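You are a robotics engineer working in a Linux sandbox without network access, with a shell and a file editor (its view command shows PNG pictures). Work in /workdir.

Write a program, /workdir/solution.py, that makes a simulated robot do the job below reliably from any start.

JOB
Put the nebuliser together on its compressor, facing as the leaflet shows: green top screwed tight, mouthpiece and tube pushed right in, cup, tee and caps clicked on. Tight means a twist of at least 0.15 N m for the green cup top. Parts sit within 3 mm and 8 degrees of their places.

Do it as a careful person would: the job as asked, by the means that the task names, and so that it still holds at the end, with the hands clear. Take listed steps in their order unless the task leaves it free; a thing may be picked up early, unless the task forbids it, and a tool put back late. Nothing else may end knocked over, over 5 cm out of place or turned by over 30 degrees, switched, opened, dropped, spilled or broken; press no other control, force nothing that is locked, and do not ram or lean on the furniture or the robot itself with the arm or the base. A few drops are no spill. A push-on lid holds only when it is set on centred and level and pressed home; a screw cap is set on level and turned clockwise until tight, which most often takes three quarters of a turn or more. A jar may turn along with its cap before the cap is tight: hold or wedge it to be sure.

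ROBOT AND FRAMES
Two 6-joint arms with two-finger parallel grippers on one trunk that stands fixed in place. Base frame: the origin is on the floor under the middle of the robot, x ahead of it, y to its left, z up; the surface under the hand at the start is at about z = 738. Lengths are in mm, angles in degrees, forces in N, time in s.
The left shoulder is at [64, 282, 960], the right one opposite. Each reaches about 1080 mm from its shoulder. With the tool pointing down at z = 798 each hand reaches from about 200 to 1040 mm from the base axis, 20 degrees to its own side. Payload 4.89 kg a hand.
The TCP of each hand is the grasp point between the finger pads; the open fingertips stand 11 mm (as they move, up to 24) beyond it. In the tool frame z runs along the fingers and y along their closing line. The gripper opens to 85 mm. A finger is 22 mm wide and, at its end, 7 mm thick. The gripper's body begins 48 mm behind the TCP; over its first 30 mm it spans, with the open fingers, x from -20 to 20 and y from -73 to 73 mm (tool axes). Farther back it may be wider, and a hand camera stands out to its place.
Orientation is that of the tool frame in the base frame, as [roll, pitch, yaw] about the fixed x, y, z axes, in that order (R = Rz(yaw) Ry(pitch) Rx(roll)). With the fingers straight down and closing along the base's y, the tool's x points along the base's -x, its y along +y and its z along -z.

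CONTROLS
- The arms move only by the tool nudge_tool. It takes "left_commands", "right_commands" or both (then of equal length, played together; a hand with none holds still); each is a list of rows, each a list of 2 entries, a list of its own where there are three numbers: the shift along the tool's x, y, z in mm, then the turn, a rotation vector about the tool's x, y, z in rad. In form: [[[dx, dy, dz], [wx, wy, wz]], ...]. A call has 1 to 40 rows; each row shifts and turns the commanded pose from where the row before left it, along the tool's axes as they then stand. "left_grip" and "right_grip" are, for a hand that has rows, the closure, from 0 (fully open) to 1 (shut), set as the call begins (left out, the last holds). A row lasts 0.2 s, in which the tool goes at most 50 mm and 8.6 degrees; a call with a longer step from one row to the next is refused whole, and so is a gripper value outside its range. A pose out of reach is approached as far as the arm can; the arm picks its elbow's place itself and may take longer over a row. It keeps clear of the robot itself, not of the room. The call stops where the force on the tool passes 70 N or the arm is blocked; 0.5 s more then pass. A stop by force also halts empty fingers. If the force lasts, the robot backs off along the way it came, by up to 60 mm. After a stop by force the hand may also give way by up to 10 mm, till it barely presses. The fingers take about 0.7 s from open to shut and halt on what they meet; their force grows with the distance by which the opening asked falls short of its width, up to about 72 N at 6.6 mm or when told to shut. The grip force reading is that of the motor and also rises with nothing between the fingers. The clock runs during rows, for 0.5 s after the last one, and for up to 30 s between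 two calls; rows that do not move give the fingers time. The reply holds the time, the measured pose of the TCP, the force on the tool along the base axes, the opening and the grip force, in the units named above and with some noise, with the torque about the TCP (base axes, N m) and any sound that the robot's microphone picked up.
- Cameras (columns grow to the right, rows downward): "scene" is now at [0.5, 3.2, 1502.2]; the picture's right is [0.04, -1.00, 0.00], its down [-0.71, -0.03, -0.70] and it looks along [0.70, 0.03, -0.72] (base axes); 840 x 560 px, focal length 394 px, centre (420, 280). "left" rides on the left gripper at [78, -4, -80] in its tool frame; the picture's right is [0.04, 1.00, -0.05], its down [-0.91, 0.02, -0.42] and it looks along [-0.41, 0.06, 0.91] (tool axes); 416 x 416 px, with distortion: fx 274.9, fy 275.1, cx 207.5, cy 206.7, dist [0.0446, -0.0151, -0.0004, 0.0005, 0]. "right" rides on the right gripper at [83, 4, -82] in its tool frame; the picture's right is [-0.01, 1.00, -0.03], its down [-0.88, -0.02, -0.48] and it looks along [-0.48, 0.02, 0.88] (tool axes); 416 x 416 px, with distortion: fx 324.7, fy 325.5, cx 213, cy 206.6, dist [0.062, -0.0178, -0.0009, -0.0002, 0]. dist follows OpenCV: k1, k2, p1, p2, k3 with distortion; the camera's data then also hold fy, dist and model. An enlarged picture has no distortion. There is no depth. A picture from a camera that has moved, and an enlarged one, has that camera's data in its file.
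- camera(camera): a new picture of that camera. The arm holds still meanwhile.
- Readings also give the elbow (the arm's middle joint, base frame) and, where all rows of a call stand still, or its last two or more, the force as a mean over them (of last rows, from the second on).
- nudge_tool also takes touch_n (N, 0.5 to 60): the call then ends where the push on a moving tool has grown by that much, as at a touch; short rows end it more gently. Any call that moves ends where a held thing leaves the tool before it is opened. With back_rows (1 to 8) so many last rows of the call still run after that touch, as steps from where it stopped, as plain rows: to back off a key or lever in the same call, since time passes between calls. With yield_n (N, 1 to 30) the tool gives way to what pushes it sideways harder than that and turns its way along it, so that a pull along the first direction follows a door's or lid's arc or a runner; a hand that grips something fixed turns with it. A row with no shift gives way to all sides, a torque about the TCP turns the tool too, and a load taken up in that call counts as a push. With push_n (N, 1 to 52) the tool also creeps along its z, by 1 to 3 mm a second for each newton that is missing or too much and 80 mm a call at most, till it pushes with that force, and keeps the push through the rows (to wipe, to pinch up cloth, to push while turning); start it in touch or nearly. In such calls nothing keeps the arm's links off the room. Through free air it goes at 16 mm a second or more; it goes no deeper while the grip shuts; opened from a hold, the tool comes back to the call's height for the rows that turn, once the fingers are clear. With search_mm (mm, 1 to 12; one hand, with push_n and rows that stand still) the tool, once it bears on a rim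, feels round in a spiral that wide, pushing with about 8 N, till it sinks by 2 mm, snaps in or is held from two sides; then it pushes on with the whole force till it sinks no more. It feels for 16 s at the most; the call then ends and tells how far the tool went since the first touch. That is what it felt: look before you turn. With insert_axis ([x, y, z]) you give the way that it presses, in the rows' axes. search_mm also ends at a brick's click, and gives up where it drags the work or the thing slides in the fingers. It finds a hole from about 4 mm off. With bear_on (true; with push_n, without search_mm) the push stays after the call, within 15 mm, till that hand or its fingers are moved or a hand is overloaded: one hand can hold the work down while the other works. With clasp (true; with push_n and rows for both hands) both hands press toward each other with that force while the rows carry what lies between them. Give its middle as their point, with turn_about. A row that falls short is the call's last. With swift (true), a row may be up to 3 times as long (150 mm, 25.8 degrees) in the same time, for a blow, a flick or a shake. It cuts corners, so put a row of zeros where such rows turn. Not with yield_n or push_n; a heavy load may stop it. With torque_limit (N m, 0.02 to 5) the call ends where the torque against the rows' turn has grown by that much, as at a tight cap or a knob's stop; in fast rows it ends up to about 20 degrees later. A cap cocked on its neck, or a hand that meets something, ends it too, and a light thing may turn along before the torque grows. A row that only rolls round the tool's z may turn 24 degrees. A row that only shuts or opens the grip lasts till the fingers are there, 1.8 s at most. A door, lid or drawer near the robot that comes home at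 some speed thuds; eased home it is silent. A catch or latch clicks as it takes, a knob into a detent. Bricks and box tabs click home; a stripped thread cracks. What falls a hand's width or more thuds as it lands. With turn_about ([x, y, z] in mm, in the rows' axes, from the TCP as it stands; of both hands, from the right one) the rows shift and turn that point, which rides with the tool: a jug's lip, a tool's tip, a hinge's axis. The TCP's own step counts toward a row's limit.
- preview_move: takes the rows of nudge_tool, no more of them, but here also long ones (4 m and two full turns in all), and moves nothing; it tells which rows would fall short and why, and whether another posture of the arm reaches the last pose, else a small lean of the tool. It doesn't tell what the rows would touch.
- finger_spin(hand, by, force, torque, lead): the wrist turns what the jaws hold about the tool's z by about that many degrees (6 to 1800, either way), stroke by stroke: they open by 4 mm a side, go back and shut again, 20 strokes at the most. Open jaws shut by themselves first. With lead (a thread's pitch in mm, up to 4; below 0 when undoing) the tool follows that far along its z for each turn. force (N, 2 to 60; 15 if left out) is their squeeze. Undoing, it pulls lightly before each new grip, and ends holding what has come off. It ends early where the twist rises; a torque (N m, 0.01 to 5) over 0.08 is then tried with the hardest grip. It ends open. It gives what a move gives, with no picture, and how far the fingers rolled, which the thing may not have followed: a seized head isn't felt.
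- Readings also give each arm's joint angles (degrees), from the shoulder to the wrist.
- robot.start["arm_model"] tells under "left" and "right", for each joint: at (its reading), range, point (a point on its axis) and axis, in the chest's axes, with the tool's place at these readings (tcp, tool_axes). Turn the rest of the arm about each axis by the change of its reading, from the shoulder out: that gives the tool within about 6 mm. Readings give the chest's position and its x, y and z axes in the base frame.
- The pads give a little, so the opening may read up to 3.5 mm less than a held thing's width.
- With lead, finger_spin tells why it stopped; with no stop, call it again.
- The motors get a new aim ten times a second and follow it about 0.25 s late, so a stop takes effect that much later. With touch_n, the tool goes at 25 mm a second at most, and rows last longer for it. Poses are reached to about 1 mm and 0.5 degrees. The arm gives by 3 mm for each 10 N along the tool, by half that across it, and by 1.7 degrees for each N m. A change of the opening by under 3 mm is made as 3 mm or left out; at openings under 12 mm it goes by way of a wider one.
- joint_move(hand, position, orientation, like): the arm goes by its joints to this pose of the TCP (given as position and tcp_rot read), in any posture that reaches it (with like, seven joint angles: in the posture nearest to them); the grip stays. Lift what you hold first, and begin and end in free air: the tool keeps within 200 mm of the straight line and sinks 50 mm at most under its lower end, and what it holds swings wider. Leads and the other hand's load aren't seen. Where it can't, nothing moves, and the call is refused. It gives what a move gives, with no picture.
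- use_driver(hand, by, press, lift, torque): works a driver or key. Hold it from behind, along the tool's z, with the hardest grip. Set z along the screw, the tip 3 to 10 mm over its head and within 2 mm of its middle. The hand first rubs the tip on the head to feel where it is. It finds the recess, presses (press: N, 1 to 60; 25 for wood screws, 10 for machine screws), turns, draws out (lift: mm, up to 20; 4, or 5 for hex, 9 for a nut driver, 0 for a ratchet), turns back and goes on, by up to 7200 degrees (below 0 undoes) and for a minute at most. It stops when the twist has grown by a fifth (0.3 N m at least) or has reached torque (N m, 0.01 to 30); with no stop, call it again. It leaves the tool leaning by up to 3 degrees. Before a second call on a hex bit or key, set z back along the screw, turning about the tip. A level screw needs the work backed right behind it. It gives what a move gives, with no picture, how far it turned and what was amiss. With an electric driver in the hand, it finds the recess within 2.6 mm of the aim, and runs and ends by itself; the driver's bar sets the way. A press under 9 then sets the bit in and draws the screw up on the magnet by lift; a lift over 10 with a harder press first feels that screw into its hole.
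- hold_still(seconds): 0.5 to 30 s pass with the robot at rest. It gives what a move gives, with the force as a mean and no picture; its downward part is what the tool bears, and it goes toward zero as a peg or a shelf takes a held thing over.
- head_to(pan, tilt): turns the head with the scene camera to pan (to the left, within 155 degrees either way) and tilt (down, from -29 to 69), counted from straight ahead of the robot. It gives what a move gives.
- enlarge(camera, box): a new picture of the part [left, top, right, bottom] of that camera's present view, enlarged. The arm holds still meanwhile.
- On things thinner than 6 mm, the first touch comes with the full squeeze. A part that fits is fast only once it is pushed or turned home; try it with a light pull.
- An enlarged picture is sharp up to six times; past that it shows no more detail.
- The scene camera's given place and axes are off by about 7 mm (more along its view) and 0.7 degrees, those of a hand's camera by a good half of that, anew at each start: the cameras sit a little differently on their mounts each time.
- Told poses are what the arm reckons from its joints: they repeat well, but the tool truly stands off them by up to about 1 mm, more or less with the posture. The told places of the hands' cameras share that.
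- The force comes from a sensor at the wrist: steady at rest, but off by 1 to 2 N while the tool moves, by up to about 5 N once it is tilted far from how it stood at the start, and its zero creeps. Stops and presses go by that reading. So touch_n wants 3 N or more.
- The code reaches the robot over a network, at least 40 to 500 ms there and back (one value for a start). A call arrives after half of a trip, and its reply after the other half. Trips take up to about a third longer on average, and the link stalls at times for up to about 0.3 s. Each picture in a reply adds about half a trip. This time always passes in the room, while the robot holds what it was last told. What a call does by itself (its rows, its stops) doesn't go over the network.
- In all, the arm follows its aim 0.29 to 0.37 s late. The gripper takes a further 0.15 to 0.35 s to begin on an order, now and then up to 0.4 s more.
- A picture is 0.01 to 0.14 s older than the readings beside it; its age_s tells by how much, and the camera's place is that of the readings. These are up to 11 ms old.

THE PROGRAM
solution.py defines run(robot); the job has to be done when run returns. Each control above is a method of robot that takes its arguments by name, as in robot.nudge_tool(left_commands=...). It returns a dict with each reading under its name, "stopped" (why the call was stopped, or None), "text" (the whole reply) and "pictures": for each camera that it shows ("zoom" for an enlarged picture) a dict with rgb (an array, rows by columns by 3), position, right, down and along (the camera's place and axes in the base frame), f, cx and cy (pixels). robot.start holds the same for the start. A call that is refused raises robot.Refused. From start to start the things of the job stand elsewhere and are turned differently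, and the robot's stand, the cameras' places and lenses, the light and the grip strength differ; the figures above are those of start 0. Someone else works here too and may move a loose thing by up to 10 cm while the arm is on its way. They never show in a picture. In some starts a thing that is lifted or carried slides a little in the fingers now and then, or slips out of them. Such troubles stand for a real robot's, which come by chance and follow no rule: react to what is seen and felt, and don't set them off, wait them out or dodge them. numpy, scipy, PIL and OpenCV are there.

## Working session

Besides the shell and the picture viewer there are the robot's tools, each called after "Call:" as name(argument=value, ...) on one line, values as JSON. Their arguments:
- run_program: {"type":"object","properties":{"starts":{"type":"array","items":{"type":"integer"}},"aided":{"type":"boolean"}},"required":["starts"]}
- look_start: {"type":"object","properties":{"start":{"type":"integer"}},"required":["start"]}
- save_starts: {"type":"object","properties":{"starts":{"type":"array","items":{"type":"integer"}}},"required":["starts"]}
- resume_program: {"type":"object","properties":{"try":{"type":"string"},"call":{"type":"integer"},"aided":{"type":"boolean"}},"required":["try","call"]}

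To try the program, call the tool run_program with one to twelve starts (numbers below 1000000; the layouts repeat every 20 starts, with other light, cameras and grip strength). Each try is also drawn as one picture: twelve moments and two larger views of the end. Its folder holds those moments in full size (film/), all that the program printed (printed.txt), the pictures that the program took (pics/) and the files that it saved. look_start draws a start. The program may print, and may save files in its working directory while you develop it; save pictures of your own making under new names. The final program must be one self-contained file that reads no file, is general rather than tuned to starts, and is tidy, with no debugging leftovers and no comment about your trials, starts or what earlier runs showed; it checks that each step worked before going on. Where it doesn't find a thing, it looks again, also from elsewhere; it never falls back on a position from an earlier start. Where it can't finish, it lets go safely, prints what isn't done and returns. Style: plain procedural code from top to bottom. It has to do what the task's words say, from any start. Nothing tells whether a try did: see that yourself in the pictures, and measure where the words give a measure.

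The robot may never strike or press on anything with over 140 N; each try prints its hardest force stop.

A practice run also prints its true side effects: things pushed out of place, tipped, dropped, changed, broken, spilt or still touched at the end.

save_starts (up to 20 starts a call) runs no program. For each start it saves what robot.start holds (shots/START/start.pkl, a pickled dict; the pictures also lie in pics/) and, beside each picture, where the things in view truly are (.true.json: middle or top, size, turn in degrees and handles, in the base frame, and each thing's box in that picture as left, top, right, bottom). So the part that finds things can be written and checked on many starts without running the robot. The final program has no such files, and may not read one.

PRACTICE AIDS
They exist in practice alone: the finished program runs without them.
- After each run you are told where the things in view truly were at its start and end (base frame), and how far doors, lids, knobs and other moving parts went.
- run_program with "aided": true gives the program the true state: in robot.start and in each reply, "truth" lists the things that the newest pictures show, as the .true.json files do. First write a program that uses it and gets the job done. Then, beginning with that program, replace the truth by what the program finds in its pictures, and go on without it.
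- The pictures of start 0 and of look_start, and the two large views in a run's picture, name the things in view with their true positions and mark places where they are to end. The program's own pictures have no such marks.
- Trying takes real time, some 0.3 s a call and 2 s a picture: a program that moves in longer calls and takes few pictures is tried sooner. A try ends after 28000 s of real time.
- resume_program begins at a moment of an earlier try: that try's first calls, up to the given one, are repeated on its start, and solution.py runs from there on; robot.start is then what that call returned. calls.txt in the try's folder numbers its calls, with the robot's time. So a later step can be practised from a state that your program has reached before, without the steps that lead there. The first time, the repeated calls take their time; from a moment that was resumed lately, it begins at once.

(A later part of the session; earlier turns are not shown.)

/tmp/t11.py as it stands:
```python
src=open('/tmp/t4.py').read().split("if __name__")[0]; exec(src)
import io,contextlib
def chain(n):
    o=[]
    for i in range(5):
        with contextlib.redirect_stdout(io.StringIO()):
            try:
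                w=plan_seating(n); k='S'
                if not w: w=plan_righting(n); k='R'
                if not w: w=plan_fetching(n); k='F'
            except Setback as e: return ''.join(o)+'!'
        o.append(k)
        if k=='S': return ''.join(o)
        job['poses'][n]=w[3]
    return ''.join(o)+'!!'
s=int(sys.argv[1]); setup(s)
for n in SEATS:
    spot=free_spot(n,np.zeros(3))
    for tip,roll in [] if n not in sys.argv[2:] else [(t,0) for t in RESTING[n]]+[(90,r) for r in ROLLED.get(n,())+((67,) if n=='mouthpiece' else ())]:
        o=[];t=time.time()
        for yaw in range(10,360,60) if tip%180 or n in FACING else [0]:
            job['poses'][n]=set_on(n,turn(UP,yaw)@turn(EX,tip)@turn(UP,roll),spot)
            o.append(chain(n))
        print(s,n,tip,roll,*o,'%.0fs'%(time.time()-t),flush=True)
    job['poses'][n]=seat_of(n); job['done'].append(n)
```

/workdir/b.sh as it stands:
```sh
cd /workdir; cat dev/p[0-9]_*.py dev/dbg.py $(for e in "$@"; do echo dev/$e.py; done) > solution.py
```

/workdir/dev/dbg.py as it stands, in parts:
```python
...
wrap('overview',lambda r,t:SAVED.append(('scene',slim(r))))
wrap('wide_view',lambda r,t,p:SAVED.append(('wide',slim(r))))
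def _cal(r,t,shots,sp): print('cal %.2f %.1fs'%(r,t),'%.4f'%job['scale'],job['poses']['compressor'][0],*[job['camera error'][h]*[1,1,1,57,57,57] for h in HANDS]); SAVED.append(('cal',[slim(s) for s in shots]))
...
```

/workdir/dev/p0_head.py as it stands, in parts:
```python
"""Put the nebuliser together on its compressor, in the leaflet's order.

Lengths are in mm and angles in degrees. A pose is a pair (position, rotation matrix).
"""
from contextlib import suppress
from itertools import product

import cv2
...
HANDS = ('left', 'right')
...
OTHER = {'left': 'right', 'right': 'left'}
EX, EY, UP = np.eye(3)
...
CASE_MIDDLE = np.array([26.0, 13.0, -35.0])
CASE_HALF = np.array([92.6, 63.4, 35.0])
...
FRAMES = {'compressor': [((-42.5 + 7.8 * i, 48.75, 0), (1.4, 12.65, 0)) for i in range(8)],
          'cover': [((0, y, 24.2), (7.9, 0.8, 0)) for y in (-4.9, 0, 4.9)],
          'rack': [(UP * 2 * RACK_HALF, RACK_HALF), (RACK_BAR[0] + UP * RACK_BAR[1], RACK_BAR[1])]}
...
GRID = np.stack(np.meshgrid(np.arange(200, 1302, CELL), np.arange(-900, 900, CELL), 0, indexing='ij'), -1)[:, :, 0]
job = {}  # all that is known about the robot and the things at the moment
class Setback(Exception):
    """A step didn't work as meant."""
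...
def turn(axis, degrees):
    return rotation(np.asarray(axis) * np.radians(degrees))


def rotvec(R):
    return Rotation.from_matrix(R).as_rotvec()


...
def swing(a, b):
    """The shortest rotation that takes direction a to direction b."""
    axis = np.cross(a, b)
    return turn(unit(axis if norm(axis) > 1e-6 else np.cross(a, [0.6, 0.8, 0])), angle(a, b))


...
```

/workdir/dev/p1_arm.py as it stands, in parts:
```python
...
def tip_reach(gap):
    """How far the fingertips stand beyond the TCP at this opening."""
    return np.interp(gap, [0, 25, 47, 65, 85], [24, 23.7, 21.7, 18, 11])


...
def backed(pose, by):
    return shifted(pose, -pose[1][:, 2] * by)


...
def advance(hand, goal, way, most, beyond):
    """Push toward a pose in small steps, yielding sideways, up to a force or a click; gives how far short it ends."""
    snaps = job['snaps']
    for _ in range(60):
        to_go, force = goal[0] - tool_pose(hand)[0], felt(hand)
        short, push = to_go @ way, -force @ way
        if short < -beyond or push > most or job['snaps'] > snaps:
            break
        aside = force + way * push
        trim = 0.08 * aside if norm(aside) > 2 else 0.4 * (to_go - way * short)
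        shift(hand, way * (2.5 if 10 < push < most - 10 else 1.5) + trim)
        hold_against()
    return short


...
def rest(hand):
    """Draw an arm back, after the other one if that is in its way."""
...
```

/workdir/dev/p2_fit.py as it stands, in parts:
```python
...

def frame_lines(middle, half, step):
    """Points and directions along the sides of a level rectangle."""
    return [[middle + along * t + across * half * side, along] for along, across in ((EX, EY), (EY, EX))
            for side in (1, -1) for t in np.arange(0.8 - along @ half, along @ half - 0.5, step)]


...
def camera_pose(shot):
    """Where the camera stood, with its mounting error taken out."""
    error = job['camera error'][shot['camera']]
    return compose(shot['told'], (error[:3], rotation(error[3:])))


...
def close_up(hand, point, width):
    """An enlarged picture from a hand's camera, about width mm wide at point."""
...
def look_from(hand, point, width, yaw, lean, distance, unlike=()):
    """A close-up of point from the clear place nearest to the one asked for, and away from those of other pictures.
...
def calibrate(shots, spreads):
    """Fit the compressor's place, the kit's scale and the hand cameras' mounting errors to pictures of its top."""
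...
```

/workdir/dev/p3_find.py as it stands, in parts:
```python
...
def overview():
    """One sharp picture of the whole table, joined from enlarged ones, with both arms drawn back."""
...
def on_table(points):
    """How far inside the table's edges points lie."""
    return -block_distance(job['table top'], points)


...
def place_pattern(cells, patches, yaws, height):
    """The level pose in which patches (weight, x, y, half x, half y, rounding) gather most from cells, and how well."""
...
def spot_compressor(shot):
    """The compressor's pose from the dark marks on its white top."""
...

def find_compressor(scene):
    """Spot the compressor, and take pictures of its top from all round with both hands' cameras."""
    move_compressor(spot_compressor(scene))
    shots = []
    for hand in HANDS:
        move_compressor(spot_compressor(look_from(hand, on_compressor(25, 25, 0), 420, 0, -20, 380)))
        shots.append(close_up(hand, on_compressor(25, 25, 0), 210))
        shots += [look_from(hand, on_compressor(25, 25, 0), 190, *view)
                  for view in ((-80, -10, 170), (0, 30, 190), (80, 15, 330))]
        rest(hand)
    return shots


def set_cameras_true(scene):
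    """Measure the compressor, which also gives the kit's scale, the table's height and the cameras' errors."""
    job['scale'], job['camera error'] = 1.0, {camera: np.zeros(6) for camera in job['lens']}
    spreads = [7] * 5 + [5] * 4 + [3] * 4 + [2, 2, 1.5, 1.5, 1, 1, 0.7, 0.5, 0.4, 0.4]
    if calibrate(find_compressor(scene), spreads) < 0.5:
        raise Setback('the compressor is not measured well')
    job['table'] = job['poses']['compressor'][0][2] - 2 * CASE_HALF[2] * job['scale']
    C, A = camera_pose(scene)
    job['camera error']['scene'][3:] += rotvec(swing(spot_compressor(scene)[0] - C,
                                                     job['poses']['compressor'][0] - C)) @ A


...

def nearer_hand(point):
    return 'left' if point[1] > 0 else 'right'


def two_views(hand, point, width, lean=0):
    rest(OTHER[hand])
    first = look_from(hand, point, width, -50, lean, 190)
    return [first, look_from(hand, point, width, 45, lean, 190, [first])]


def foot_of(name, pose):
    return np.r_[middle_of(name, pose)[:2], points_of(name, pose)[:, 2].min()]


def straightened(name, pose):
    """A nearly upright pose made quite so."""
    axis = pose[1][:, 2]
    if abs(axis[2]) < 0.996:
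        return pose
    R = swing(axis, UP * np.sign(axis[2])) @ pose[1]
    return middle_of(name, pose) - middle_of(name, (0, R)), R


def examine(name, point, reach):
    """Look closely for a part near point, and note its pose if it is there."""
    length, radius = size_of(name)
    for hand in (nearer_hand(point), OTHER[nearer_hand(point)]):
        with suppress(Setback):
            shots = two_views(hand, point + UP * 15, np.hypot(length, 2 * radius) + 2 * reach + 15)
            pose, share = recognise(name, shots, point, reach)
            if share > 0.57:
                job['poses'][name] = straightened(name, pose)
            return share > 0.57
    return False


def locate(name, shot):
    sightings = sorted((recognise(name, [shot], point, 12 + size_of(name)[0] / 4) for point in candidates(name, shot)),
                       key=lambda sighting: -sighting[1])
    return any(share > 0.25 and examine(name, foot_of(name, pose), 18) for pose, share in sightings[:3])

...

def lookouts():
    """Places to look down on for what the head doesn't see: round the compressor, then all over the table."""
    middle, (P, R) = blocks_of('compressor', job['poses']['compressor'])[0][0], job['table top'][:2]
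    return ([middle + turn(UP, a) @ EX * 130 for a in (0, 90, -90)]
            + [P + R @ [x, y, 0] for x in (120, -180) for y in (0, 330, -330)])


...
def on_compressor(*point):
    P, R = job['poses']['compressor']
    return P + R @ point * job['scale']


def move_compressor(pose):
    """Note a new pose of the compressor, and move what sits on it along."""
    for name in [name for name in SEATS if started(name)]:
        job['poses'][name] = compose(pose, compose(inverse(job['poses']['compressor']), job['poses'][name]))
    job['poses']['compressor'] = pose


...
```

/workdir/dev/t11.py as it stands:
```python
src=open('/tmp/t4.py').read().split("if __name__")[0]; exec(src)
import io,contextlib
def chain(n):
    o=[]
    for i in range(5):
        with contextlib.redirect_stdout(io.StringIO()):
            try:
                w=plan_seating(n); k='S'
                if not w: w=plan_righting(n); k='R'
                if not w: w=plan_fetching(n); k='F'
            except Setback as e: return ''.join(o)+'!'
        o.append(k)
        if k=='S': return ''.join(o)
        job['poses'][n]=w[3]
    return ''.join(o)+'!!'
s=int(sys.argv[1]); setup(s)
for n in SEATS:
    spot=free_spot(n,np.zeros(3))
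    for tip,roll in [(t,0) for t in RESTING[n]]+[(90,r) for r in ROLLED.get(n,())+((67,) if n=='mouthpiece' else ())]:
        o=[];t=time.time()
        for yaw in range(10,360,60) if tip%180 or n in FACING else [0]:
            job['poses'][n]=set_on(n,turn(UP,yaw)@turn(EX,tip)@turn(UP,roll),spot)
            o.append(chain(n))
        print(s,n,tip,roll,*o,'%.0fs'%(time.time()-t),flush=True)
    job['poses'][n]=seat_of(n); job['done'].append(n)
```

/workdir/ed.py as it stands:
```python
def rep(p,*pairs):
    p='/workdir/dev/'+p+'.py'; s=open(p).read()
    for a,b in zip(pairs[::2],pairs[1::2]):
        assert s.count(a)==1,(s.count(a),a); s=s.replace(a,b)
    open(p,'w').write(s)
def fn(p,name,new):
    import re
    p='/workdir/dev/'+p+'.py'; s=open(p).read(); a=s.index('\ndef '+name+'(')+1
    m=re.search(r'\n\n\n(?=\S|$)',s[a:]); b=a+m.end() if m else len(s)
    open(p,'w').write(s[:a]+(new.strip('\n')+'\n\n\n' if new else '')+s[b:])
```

```bash
cd /workdir && grep -v -E "follow|has_slid" runs/027_start201/log.txt | cut -c1-230 | sed 's/  */ /g' | awk '/push \[/{n++; if(n%3)next}{print}' | head -40
```

```text
 plan 2 tube seat right lean 0>1 tip [ 0.1 -7.5 52.9] room 8.0
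 fit take tube d [ 0.6 -0.4 -0. ] [ 0. 0. -0.] 0.79 
 grip tube 0.6 80.6
 fit take tube d [-0. -1.5 -0.5] [ 0. 0.6 -0.2] 0.78 
 grip tee 0.1 81.0
 brace left [ 0.86 0. -0.51] [-0.4 2.5 0.6]
 push [ 0.3 0.5 -17. ] [-0. -0. 0.] brace [0. 0. 0.] [-1. 1. -3.]
 push [ -0.4 0.2 -16. ] [-3. 0. 10.] brace [ 0.1 -0.1 -0.8] [-0. 1. -4.]
 push [ -0.8 0.6 -15. ] [-1. 2. 19.] brace [ 0.2 -0.1 -1.6] [ -0. 0. -14.]
 adv 57 22 short 14.5 F 23.8 aside 1.5
 push [ -0.9 0.6 -16.2] [ 0. -0. 10.] brace [ 0. 0.3 -0.5] [ -2. 2. -18.]
 push [ -0.6 0.5 -17.7] [ 1. -0. 4.] brace [0.1 0.1 1. ] [ -1. 2. -11.]
 ! 69 the right tool went since the first touch: [2.3, 17.2, 5.5] | stopped in row 5 (right hand): it sank and bears again, or is held from two sides; the commanded pose is now the measured one
 push [ 0.7 -4.5 -0. ] [-2. 1. 9.] brace [-0.1 -0.2 0.2] [ 0. 1. -3.]
 push [ 1.2 -4.9 2.7] [-1. 2. 21.] brace [-0.1 0. -2.5] [ -4. 0. -18.]
 adv 82 28 short -3.0 F 29.3 aside 2.6
 push [ 1.1 -4.5 1.2] [ 2. -1. 20.] brace [ 0. 0.4 -1.3] [ -4. 0. -27.]
 push [ 0.7 -4.3 -1.7] [ 2. -1. 5.] brace [0.1 0.3 1.5] [ -1. 1. -11.]
 fit inspect tube d [-0.7 -0.5 0.2] [ 0. 0.7 -1.7] 0.61 [ 0.5 -0. -0.7] ax [1.7 0.8] yaw -1.7
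 fit inspect tube d [-0.7 -0.5 0.2] [ 0.1 0.7 -1.8] 0.61 [ 0.5 -0. -0.7] ax [1.7 0.8] yaw -1.6
 fit inspect tube d [ 0.6 -0.7 3.9] [ 0.7 0.6 -0.2] 0.62 [1. 0.5 0. ] ax [1.5 1.1] yaw -1.3
DONE tube 105 1072.5 
 grip tee 0.1 79.8
 roll 1 T 0.14 z 0.0 [-0.5 0.6 -0.1]
 roll 1 T 0.18 z 0.0 [-0.5 0.5 0.3]
 roll 1 T 0.63 z 0.0 [0.7 0.4 0.3]
OFF right 11 [-5.6 4.3 0.39] [ 0. 0.1 -0.8] [-6.9, -23.0, 0.0, 103.8, 80.8, 90.1, -6.1] 
```

```bash
cd /workdir && python - <<'E'
from ed import *
fn('p3_find','lookouts','')
fn('p3_find','wide_view','')
fn('p3_find','nearer_hand','')
fn('p3_find','find_compressor','''
def nearer_hand(point):
    return 'left' if point[1] > 0 else 'right'


def wide_view(point):
    hand = nearer_hand(point)
    rest(OTHER[hand])
    return look_from(hand, np.r_[point[:2], job['table']], 480, 0, -15, 400)


def lookouts():
    """Places to look down on for what the head doesn't see: round the compressor, then all over the table."""
    P, R = job['table top'][:2]
    places = [P + R @ [x, y, 0] for x in (120, -180) for y in (0, 330, -330)]
    if 'compressor' in job['poses']:
        return [on_compressor(*CASE_MIDDLE) + turn(UP, a) @ EX * 130 for a in (0, 90, -90)] + places
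    return places


def search_compressor(scene):
    for point in [None] + lookouts():
        with suppress(Setback):
            return spot_compressor(scene if point is None else wide_view(point))
    raise Setback('the compressor is not found')


def find_compressor(scene):
    """Find the compressor, and take pictures of its top from all round with both hands' cameras."""
    move_compressor(search_compressor(scene))
    shots = []
    for hand in HANDS:
        rest(OTHER[hand])
        move_compressor(spot_compressor(look_from(hand, on_compressor(25, 25, 0), 420, 0, -20, 380)))
        shots.append(close_up(hand, on_compressor(25, 25, 0), 210))
        shots += [look_from(hand, on_compressor(25, 25, 0), 190, *view)
                  for view in ((-80, -10, 170), (0, 30, 190), (80, 15, 330))]
        rest(hand)
    return shots
''')
fn('p3_find','set_cameras_true','''
def measure_compressor(scene):
    """Measure the compressor, which also gives the kit's scale, the table's height and the hand cameras' errors."""
    job['scale'], job['camera error'] = 1.0, {camera: np.zeros(6) for camera in job['lens']}
    spreads = [7] * 5 + [5] * 4 + [3] * 4 + [2, 2, 1.5, 1.5, 1, 1, 0.7, 0.5, 0.4, 0.4]
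    if calibrate(find_compressor(scene), spreads) < 0.5:
        raise Setback('the compressor is not measured well')
    job['table'] = job['poses']['compressor'][0][2] - 2 * CASE_HALF[2] * job['scale']


def correct_head(scene):
    """Make the head's camera agree with the hands' on where the compressor is."""
    C, A = camera_pose(scene)
    with suppress(Setback):
        error = swing(spot_compressor(scene)[0] - C, job['poses']['compressor'][0] - C)
        job['camera error']['scene'][3:] += rotvec(error) @ A
''')
rep('p5_run',"""        set_cameras_true(scene)
""","""        measure_compressor(scene)
        scene = overview()
        correct_head(scene)
""")
E
cat dev/p[0-9]_*.py > /tmp/final.py; awk 'length>120{print FILENAME":"FNR": "$0}' dev/p[0-9]_*.py; python -m pyflakes /tmp/final.py 2>&1 | head; python - <<'E'
import ast,re
s=open('/tmp/final.py').read(); t=ast.parse(s)
names=[n.name for n in t.body if isinstance(n,(ast.FunctionDef,ast.ClassDef))]+[x.id for n in t.body if isinstance(n,ast.Assign) for x in ast.walk(n.targets[0]) if isinstance(x,ast.Name)]
used=[x.id for x in ast.walk(t) if isinstance(x,ast.Name) and isinstance(x.ctx,ast.Load)]
print('unused',[n for n in names if n not in used], 'dups',[n for n in set(names) if names.count(n)>1])
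E
```

```text
dev/p2_fit.py:53:     return [point for middle, half in FRAMES.get(name, []) for point in frame_lines(np.array(middle), np.array(half), 2)]
dev/p3_find.py:125:     (P, R), match = place_pattern(np.where(white, 1, -1) * seen * (on_table(GRID) > 0), patches, range(0, 360, 3), height)
dev/p4_hand.py:54:     """Grasps on the end of the tee's pipe that is opposite a part's seat, the easiest first, with the room they need."""
dev/p4_hand.py:91:             options += [(merit - cost, hand, backed((tip, T), tip_reach(width)), width, easiest) for merit, tip in places]
python3.13: No module named pyflakes
unused ['on_level', 'run'] dups []
```

```bash
cd /workdir && python - <<'E'
from ed import *
fn('p2_fit','on_level','')
rep('p2_fit',"""    return [point for middle, half in FRAMES.get(name, []) for point in frame_lines(np.array(middle), np.array(half), 2)]""",
"""    return [point for frame in FRAMES.get(name, []) for point in frame_lines(*np.array(frame))]""",
"def frame_lines(middle, half, step):","def frame_lines(middle, half):","along @ half - 0.5, step)]","along @ half - 0.5, 2)]")
rep('p3_find',"""    (P, R), match = place_pattern(np.where(white, 1, -1) * seen * (on_table(GRID) > 0), patches, range(0, 360, 3), height)
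""","""    cells = np.where(white, 1, -1) * seen * (on_table(GRID) > 0)
    (P, R), match = place_pattern(cells, patches, range(0, 360, 3), height)
""")
rep('p4_hand',"""the easiest first, with the room they need.""","""easiest first, with the room they need.""",
"""            options += [(merit - cost, hand, backed((tip, T), tip_reach(width)), width, easiest) for merit, tip in places]""",
"""            options += [(merit - cost, hand, backed((tip, T), tip_reach(width)), width, easiest)
                        for merit, tip in places]""")
rep('p1_arm',"""        short, push = to_go @ way, -force @ way
        if short < -beyond or push > most or job['snaps'] > snaps:
            break
        aside = force + way * push
""","""        short, thrust = to_go @ way, -force @ way
        if short < -beyond or thrust > most or job['snaps'] > snaps:
            break
        aside = force + way * thrust
""","10 < push < most - 10","10 < thrust < most - 10")
rep('p0_head','''leaflet's order.

''','''leaflet's order.

The head's camera finds the things roughly, and the hands' cameras measure them by fitting their shapes to edges.
Each part is then turned the right way up, put on by feel and looked at; a step that fails is tried again after
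a new look round. run, at the end of the file, holds the order of the work.

''')
E
cat dev/p[0-9]_*.py | awk 'length>120'; sh b.sh; python /tmp/t11.py 0 cover
```

```text
-108.95416005670565 [24.32  3.87  0.01]
0 cover 0 0 S S S S S S 1s
0 cover 90 0 RS FRS RS RS RS RS 5s
0 cover 180 0 RRS RRS RRS RRS RRS RRS 6s
```

Call:
run_program(starts=[212,213,214,215,216,217,218,219,220,221,222,223])

```text
start 212: the program ran to its end; ended at 1257 s after 786 calls; force stops 0; side effects: none; picture: runs/028_start212/film.png
truly, at the start (base frame, mm): nebuliser compressor middle [693.0, -54.0, 790.0], turned -90.0 degrees; felt filter middle [894.0, -49.0, 752.0], turned -169.0 degrees; blue jet baffle middle [595.0, 83.0, 765.0], turned -54.0 degrees; mouthpiece middle [666.0, -333.0, 760.0], turned -81.0 degrees; ribbed tube middle [775.0, -243.0, 759.0], turned 36.0 degrees; filter cover middle [843.0, -171.0, 755.0], turned -80.0 degrees; nebuliser cup middle [711.0, 217.0, 762.0], turned -178.0 degrees; green cup top middle [513.0, -19.0, 762.0], turned -24.0 degrees; white tee piece middle [847.0, 180.0, 757.0], turned -5.0 degrees; orange valve cap middle [665.0, 114.0, 748.0], turned 157.0 degrees; drying rack middle [683.0, -281.0, 750.0], turned -57.0 degrees
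truly, at the end (base frame, mm): nebuliser compressor middle [692.0, -51.0, 790.0], turned -93.0 degrees; blue jet baffle middle [689.0, -26.0, 866.0], turned -56.0 degrees; mouthpiece middle [691.0, 24.0, 922.0], turned -92.0 degrees; ribbed tube middle [775.0, -243.0, 759.0], turned 36.0 degrees; filter cover middle [725.0, -117.0, 829.0], turned -94.0 degrees; nebuliser cup middle [689.0, -25.0, 851.0], turned 150.0 degrees; green cup top middle [689.0, -25.0, 886.0], turned 51.0 degrees; white tee piece middle [689.0, -25.0, 920.0], turned -92.0 degrees; orange valve cap middle [689.0, -25.0, 948.0], turned 157.0 degrees; drying rack middle [683.0, -281.0, 750.0], turned -57.0 degrees
mouthpiece: the left hand fell short
mouthpiece: the left hand fell short
mouthpiece: the left hand fell short
mouthpiece: the left hand fell short
mouthpiece: the left hand fell short
mouthpiece: the left hand fell short
mouthpiece: the left hand fell short
mouthpiece: the left hand fell short
Not done: mouthpiece, tube, last check of the top

start 213: the program ran to its end; ended at 1298 s after 937 calls; force stops 0; side effects: none; picture: runs/028_start213/film.png
truly, at the start (base frame, mm): nebuliser compressor middle [707.0, 60.0, 792.0], turned -106.0 degrees; felt filter middle [493.0, -85.0, 758.0], turned -178.0 degrees; blue jet baffle middle [547.0, 228.0, 770.0], turned -106.0 degrees; mouthpiece middle [749.0, -120.0, 766.0], turned -76.0 degrees; ribbed tube middle [865.0, -142.0, 764.0], turned 164.0 degrees; filter cover middle [592.0, 458.0, 760.0], turned 170.0 degrees; nebuliser cup middle [517.0, 57.0, 767.0], turned -49.0 degrees; green cup top middle [578.0, -90.0, 767.0], turned -14.0 degrees; white tee piece middle [716.0, 313.0, 762.0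], turned 92.0 degrees; orange valve cap middle [864.0, 375.0, 754.0], turned 116.0 degrees; drying rack middle [784.0, -140.0, 756.0], turned -76.0 degrees
truly, at the end (base frame, mm): nebuliser compressor middle [703.0, 59.0, 792.0], turned -116.0 degrees; blue jet baffle middle [709.0, 82.0, 864.0], turned -131.0 degrees; mouthpiece middle [729.0, 124.0, 916.0], turned -116.0 degrees; ribbed tube middle [678.0, 18.0, 916.0], turned -116.0 degrees; filter cover middle [708.0, -9.0, 829.0], turned 65.0 degrees; nebuliser cup middle [709.0, 82.0, 850.0], turned -39.0 degrees; green cup top middle [709.0, 82.0, 883.0], turned 153.0 degrees; white tee piece middle [709.0, 82.0, 914.0], turned 64.0 degrees; orange valve cap middle [709.0, 82.0, 940.0], turned 92.0 degrees
The nebuliser is put together.

start 214: the program ran to its end; ended at 1421 s after 889 calls; force stops 0; side effects: none; picture: runs/028_start214/film.png
truly, at the start (base frame, mm): nebuliser compressor middle [615.0, 40.0, 788.0], turned -80.0 degrees; felt filter middle [768.0, -40.0, 751.0], turned -88.0 degrees; blue jet baffle middle [420.0, 209.0, 764.0], turned 165.0 degrees; mouthpiece middle [690.0, -113.0, 759.0], turned 5.0 degrees; ribbed tube middle [827.0, -249.0, 754.0], turned 50.0 degrees; filter cover middle [550.0, -143.0, 753.0], turned 2.0 degrees; nebuliser cup middle [721.0, 168.0, 761.0], turned -93.0 degrees; green cup top middle [535.0, 418.0, 761.0], turned 57.0 degrees; white tee piece middle [701.0, 279.0, 756.0], turned -129.0 degrees; orange valve cap middle [622.0, 215.0, 747.0], turned -89.0 degrees; drying rack middle [710.0, -162.0, 749.0], turned -57.0 degrees
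truly, at the end (base frame, mm): nebuliser compressor middle [612.0, 40.0, 788.0], turned -85.0 degrees; mouthpiece middle [601.0, 113.0, 918.0], turned -85.0 degrees; ribbed tube middle [611.0, -10.0, 918.0], turned -85.0 degrees; filter cover middle [653.0, -20.0, 826.0], turned -87.0 degrees; nebuliser cup middle [605.0, 64.0, 848.0], turned -23.0 degrees; green cup top middle [605.0, 64.0, 883.0], turned 90.0 degrees; white tee piece middle [605.0, 64.0, 916.0], turned -85.0 degrees; orange valve cap middle [605.0, 64.0, 944.0], turned -114.0 degrees
The nebuliser is put together.

start 215: the program ran to its end; ended at 1281 s after 891 calls; force stops 0; side effects: none; picture: runs/028_start215/film.png
truly, at the start (base frame, mm): nebuliser compressor middle [618.0, -19.0, 791.0], turned -173.0 degrees; felt filter middle [765.0, 177.0, 758.0], turned -111.0 degrees; blue jet baffle middle [468.0, 196.0, 769.0], turned -157.0 degrees; mouthpiece middle [668.0, -278.0, 764.0], turned -21.0 degrees; ribbed tube middle [831.0, -278.0, 760.0], turned -179.0 degrees; filter cover middle [722.0, -114.0, 759.0], turned 19.0 degrees; nebuliser cup middle [504.0, 294.0, 766.0], turned 41.0 degrees; green cup top middle [382.0, 226.0, 766.0], turned -40.0 degrees; white tee piece middle [576.0, 165.0, 761.0], turned -104.0 degrees; orange valve cap middle [460.0, -132.0, 754.0], turned 95.0 degrees; drying rack middle [700.0, -231.0, 756.0], turned -82.0 degrees
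truly, at the end (base frame, mm): nebuliser compressor middle [618.0, -20.0, 791.0], turned -172.0 degrees; felt filter middle [566.0, -61.0, 824.0], turned -133.0 degrees; blue jet baffle middle [641.0, -12.0, 860.0], turned -163.0 degrees; mouthpiece middle [686.0, -7.0, 910.0], turned -173.0 degrees; ribbed tube middle [572.0, -21.0, 911.0], turned -173.0 degrees; filter cover middle [566.0, -60.0, 826.0], turned 7.0 degrees; nebuliser cup middle [641.0, -12.0, 846.0], turned 143.0 degrees; green cup top middle [641.0, -12.0, 878.0], turned 174.0 degrees; white tee piece middle [641.0, -12.0, 909.0], turned -173.0 degrees; orange valve cap middle [641.0, -12.0, 934.0], turned 104.0 degrees
tee: the tee slid in the fingers
The nebuliser is put together.

start 216: the program ran to its end; ended at 1269 s after 867 calls; force stops 0; side effects: none; picture: runs/028_start216/film.png
truly, at the start (base frame, mm): nebuliser compressor middle [667.0, -128.0, 785.0], turned -8.0 degrees; felt filter middle [758.0, 147.0, 751.0], turned 49.0 degrees; blue jet baffle middle [841.0, -41.0, 762.0], turned -127.0 degrees; mouthpiece middle [779.0, -196.0, 753.0], turned -102.0 degrees; ribbed tube middle [746.0, -315.0, 753.0], turned 86.0 degrees; filter cover middle [463.0, -64.0, 753.0], turned 69.0 degrees; nebuliser cup middle [702.0, 58.0, 760.0], turned -109.0 degrees; green cup top middle [624.0, 172.0, 759.0], turned 80.0 degrees; white tee piece middle [602.0, 293.0, 769.0], turned -175.0 degrees; orange valve cap middle [669.0, -242.0, 747.0], turned -103.0 degrees; drying rack middle [658.0, -355.0, 749.0], turned -79.0 degrees
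truly, at the end (base frame, mm): nebuliser compressor middle [665.0, -132.0, 785.0], turned -14.0 degrees; felt filter middle [730.0, -115.0, 819.0], turned 19.0 degrees; blue jet baffle middle [641.0, -130.0, 855.0], turned -141.0 degrees; mouthpiece middle [597.0, -119.0, 907.0], turned -15.0 degrees; ribbed tube middle [709.0, -149.0, 907.0], turned -15.0 degrees; filter cover middle [731.0, -115.0, 821.0], turned -14.0 degrees; nebuliser cup middle [641.0, -131.0, 841.0], turned -48.0 degrees; green cup top middle [641.0, -131.0, 874.0], turned -21.0 degrees; white tee piece middle [641.0, -131.0, 905.0], turned 166.0 degrees; orange valve cap middle [641.0, -131.0, 931.0], turned -132.0 degrees
The nebuliser is put together.

start 217: the program ran to its end; ended at 1577 s after 1172 calls; force stops 0; side effects: none; picture: runs/028_start217/film.png
truly, at the start (base frame, mm): nebuliser compressor middle [685.0, 6.0, 794.0], turned 124.0 degrees; felt filter middle [857.0, 83.0, 759.0], turned 54.0 degrees; blue jet baffle middle [845.0, 133.0, 771.0], turned 112.0 degrees; mouthpiece middle [833.0, -57.0, 761.0], turned 83.0 degrees; ribbed tube middle [912.0, -176.0, 762.0], turned 51.0 degrees; filter cover middle [492.0, -2.0, 761.0], turned -145.0 degrees; nebuliser cup middle [710.0, 444.0, 768.0], turned 177.0 degrees; green cup top middle [566.0, 153.0, 768.0], turned 45.0 degrees; white tee piece middle [655.0, 226.0, 763.0], turned 65.0 degrees; orange valve cap middle [754.0, 258.0, 755.0], turned -163.0 degrees; drying rack middle [774.0, -216.0, 757.0], turned -81.0 degrees
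truly, at the end (base frame, mm): nebuliser compressor middle [687.0, 9.0, 794.0], turned 121.0 degrees; felt filter middle [626.0, 42.0, 830.0], turned 38.0 degrees; mouthpiece middle [720.0, -55.0, 923.0], turned 111.0 degrees; ribbed tube middle [678.0, 59.0, 922.0], turned 110.0 degrees; filter cover middle [625.0, 43.0, 832.0], turned -60.0 degrees; nebuliser cup middle [703.0, -10.0, 853.0], turned 154.0 degrees; green cup top middle [703.0, -10.0, 887.0], turned 126.0 degrees; white tee piece middle [703.0, -10.0, 920.0], turned 110.0 degrees; orange valve cap middle [703.0, -10.0, 947.0], turned 173.0 degrees
mouthpiece: the mouthpiece slid in the fingers
last check of the top: the top is no longer tight
last check of the top: the top is no longer tight
last check of the top: the top is no longer tight
last check of the top: the top is no longer tight
last check of the top: the top is no longer tight
last check of the top: the top is no longer tight
last check of the top: the top is no longer tight
last check of the top: the top is no longer tight
Not done: last check of the top

start 218: the program ran to its end; ended at 1387 s after 880 calls; force stops 0; side effects: none; picture: runs/028_start218/film.png
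truly, at the start (base frame, mm): nebuliser compressor middle [777.0, -66.0, 784.0], turned 177.0 degrees; felt filter middle [581.0, 193.0, 748.0], turned 127.0 degrees; blue jet baffle middle [690.0, 137.0, 760.0], turned 173.0 degrees; mouthpiece middle [753.0, -279.0, 755.0], turned -33.0 degrees; ribbed tube middle [885.0, -356.0, 751.0], turned 52.0 degrees; filter cover middle [685.0, -360.0, 750.0], turned 115.0 degrees; nebuliser cup middle [799.0, 453.0, 757.0], turned -115.0 degrees; green cup top middle [570.0, -286.0, 757.0], turned -32.0 degrees; white tee piece middle [740.0, 93.0, 752.0], turned -105.0 degrees; orange valve cap middle [890.0, 125.0, 744.0], turned -53.0 degrees; drying rack middle [806.0, -253.0, 746.0], turned -95.0 degrees
truly, at the end (base frame, mm): nebuliser compressor middle [777.0, -66.0, 784.0], turned 177.0 degrees; felt filter middle [712.0, -99.0, 821.0], turned 112.0 degrees; blue jet baffle middle [803.0, -63.0, 860.0], turned 156.0 degrees; mouthpiece middle [852.0, -66.0, 916.0], turned 177.0 degrees; ribbed tube middle [728.0, -58.0, 916.0], turned 177.0 degrees; filter cover middle [712.0, -98.0, 823.0], turned 175.0 degrees; nebuliser cup middle [803.0, -63.0, 845.0], turned 155.0 degrees; green cup top middle [803.0, -63.0, 880.0], turned -153.0 degrees; white tee piece middle [803.0, -63.0, 913.0], turned 177.0 degrees; orange valve cap middle [803.0, -63.0, 941.0], turned -54.0 degrees
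cup: the cup slipped out of the fingers
The nebuliser is put together.

start 219: the program ran to its end; ended at 1381 s after 972 calls; force stops 0; side effects: none; picture: runs/028_start219/film.png
truly, at the start (base frame, mm): nebuliser compressor middle [640.0, 49.0, 780.0], turned -98.0 degrees; felt filter middle [826.0, 23.0, 744.0], turned -115.0 degrees; blue jet baffle middle [498.0, 135.0, 757.0], turned -167.0 degrees; mouthpiece middle [637.0, -256.0, 747.0], turned -112.0 degrees; ribbed tube middle [793.0, -68.0, 747.0], turned 26.0 degrees; filter cover middle [900.0, -216.0, 746.0], turned 170.0 degrees; nebuliser cup middle [774.0, 278.0, 754.0], turned -124.0 degrees; green cup top middle [606.0, 345.0, 753.0], turned -139.0 degrees; white tee piece middle [817.0, 206.0, 749.0], turned 8.0 degrees; orange valve cap middle [675.0, 391.0, 740.0], turned 152.0 degrees; drying rack middle [730.0, -247.0, 742.0], turned -106.0 degrees
truly, at the end (base frame, mm): nebuliser compressor middle [641.0, 49.0, 780.0], turned -99.0 degrees; felt filter middle [666.0, -16.0, 815.0], turned -123.0 degrees; blue jet baffle middle [640.0, 74.0, 853.0], turned -175.0 degrees; mouthpiece middle [647.0, 121.0, 906.0], turned -99.0 degrees; ribbed tube middle [629.0, 2.0, 906.0], turned -99.0 degrees; filter cover middle [666.0, -16.0, 817.0], turned -100.0 degrees; nebuliser cup middle [640.0, 74.0, 838.0], turned 158.0 degrees; green cup top middle [640.0, 74.0, 872.0], turned -29.0 degrees; white tee piece middle [640.0, 74.0, 904.0], turned -99.0 degrees; orange valve cap middle [640.0, 74.0, 931.0], turned 112.0 degrees
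The nebuliser is put together.

start 220: the program ran to its end; ended at 1658 s after 1020 calls; force stops 0; side effects: none; picture: runs/028_start220/film.png
truly, at the start (base frame, mm): nebuliser compressor middle [735.0, -4.0, 781.0], turned -109.0 degrees; felt filter middle [886.0, 236.0, 747.0], turned -35.0 degrees; blue jet baffle middle [629.0, 154.0, 759.0], turned -164.0 degrees; mouthpiece middle [805.0, -335.0, 754.0], turned 44.0 degrees; ribbed tube middle [781.0, -188.0, 750.0], turned 7.0 degrees; filter cover middle [615.0, -249.0, 749.0], turned 155.0 degrees; nebuliser cup middle [609.0, -12.0, 756.0], turned 95.0 degrees; green cup top middle [605.0, 326.0, 756.0], turned -103.0 degrees; white tee piece middle [892.0, 160.0, 751.0], turned 73.0 degrees; orange valve cap middle [852.0, -136.0, 744.0], turned 153.0 degrees; drying rack middle [851.0, -331.0, 746.0], turned -94.0 degrees
truly, at the end (base frame, mm): nebuliser compressor middle [735.0, -4.0, 781.0], turned -114.0 degrees; felt filter middle [742.0, -69.0, 814.0], turned -58.0 degrees; blue jet baffle middle [740.0, 19.0, 850.0], turned -172.0 degrees; mouthpiece middle [759.0, 60.0, 900.0], turned -114.0 degrees; ribbed tube middle [713.0, -43.0, 900.0], turned -114.0 degrees; filter cover middle [742.0, -69.0, 816.0], turned -113.0 degrees; nebuliser cup middle [741.0, 19.0, 836.0], turned 70.0 degrees; green cup top middle [741.0, 19.0, 868.0], turned 80.0 degrees; white tee piece middle [741.0, 19.0, 898.0], turned 66.0 degrees; orange valve cap middle [741.0, 19.0, 923.0], turned 159.0 degrees
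tee: the tee slid in the fingers
tube: the tube is not where it was
The nebuliser is put together.

start 221: the program ran to its end; ended at 1204 s after 845 calls; force stops 0; side effects: none; picture: runs/028_start221/film.png
truly, at the start (base frame, mm): nebuliser compressor middle [636.0, -14.0, 795.0], turned -98.0 degrees; felt filter middle [474.0, -253.0, 760.0], turned 64.0 degrees; blue jet baffle middle [434.0, 100.0, 772.0], turned -17.0 degrees; mouthpiece middle [485.0, -132.0, 762.0], turned 138.0 degrees; ribbed tube middle [591.0, -374.0, 763.0], turned -34.0 degrees; filter cover middle [638.0, -148.0, 762.0], turned 89.0 degrees; nebuliser cup middle [752.0, 131.0, 769.0], turned 1.0 degrees; green cup top middle [439.0, 295.0, 769.0], turned -26.0 degrees; white tee piece middle [648.0, 196.0, 779.0], turned -62.0 degrees; orange valve cap middle [561.0, 225.0, 756.0], turned 163.0 degrees; drying rack middle [689.0, -263.0, 758.0], turned 102.0 degrees
truly, at the end (base frame, mm): nebuliser compressor middle [635.0, -15.0, 795.0], turned -102.0 degrees; mouthpiece middle [645.0, 55.0, 919.0], turned -101.0 degrees; ribbed tube middle [621.0, -60.0, 919.0], turned -102.0 degrees; filter cover middle [656.0, -80.0, 831.0], turned 79.0 degrees; nebuliser cup middle [636.0, 10.0, 852.0], turned 173.0 degrees; green cup top middle [636.0, 10.0, 885.0], turned 130.0 degrees; white tee piece middle [636.0, 10.0, 917.0], turned -101.0 degrees; orange valve cap middle [636.0, 10.0, 943.0], turned 139.0 degrees
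top: the top is not where it was
The nebuliser is put together.

start 222: the program ran to its end; ended at 1283 s after 921 calls; force stops 0; side effects: none; picture: runs/028_start222/film.png
truly, at the start (base frame, mm): nebuliser compressor middle [647.0, -8.0, 791.0], turned 143.0 degrees; felt filter middle [587.0, -193.0, 754.0], turned -42.0 degrees; blue jet baffle middle [506.0, 406.0, 767.0], turned -29.0 degrees; mouthpiece middle [708.0, -248.0, 762.0], turned -95.0 degrees; ribbed tube middle [863.0, -151.0, 757.0], turned 152.0 degrees; filter cover middle [879.0, 35.0, 756.0], turned -10.0 degrees; nebuliser cup middle [527.0, 139.0, 769.0], turned -82.0 degrees; green cup top middle [541.0, 256.0, 763.0], turned 28.0 degrees; white tee piece middle [660.0, 212.0, 758.0], turned -58.0 degrees; orange valve cap middle [859.0, 242.0, 749.0], turned -177.0 degrees; drying rack middle [736.0, -282.0, 751.0], turned -95.0 degrees
truly, at the end (base frame, mm): nebuliser compressor middle [647.0, -7.0, 791.0], turned 143.0 degrees; blue jet baffle middle [670.0, -19.0, 870.0], turned -33.0 degrees; mouthpiece middle [711.0, -50.0, 927.0], turned 143.0 degrees; ribbed tube middle [608.0, 28.0, 927.0], turned 143.0 degrees; filter cover middle [572.0, 1.0, 831.0], turned -36.0 degrees; nebuliser cup middle [670.0, -19.0, 854.0], turned -85.0 degrees; green cup top middle [670.0, -19.0, 890.0], turned -144.0 degrees; white tee piece middle [670.0, -19.0, 925.0], turned -37.0 degrees; orange valve cap middle [670.0, -19.0, 954.0], turned 147.0 degrees
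tube: no hand can hold the tee
The nebuliser is put together.

start 223: the program ran to its end; ended at 607 s after 320 calls; force stops 0; side effects: none; picture: runs/028_start223/film.png
truly, at the start (base frame, mm): nebuliser compressor middle [709.0, 54.0, 792.0], turned 107.0 degrees; felt filter middle [762.0, 352.0, 755.0], turned 63.0 degrees; blue jet baffle middle [483.0, 100.0, 768.0], turned -85.0 degrees; mouthpiece middle [702.0, -116.0, 760.0], turned -137.0 degrees; ribbed tube middle [878.0, -236.0, 758.0], turned 106.0 degrees; filter cover middle [670.0, 412.0, 757.0], turned -89.0 degrees; nebuliser cup middle [672.0, 274.0, 765.0], turned 179.0 degrees; green cup top middle [448.0, 233.0, 764.0], turned 96.0 degrees; white tee piece middle [797.0, 293.0, 759.0], turned -102.0 degrees; orange valve cap middle [559.0, 122.0, 751.0], turned 7.0 degrees; drying rack middle [685.0, -220.0, 753.0], turned -57.0 degrees
truly, at the end (base frame, mm): nebuliser compressor middle [782.0, 85.0, 792.0], turned 106.0 degrees; felt filter middle [762.0, 352.0, 755.0], turned 63.0 degrees; blue jet baffle middle [483.0, 100.0, 768.0], turned -85.0 degrees; mouthpiece middle [702.0, -116.0, 760.0], turned -137.0 degrees; ribbed tube middle [878.0, -236.0, 758.0], turned 106.0 degrees; filter cover middle [670.0, 412.0, 757.0], turned -89.0 degrees; nebuliser cup middle [672.0, 274.0, 765.0], turned 179.0 degrees; green cup top middle [448.0, 233.0, 764.0], turned 96.0 degrees; white tee piece middle [797.0, 293.0, 759.0], turned -102.0 degrees; orange valve cap middle [559.0, 122.0, 751.0], turned 7.0 degrees
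filter: the compressor is not measured well
filter: the compressor is not found
filter: the compressor is not found
filter: the compressor is not found
filter: the compressor is not found
filter: the compressor is not found
filter: the compressor is not found
filter: the compressor is not found
Not done: filter, cover, cup, baffle, top, tee, cap, mouthpiece, tube, last check of the top
```

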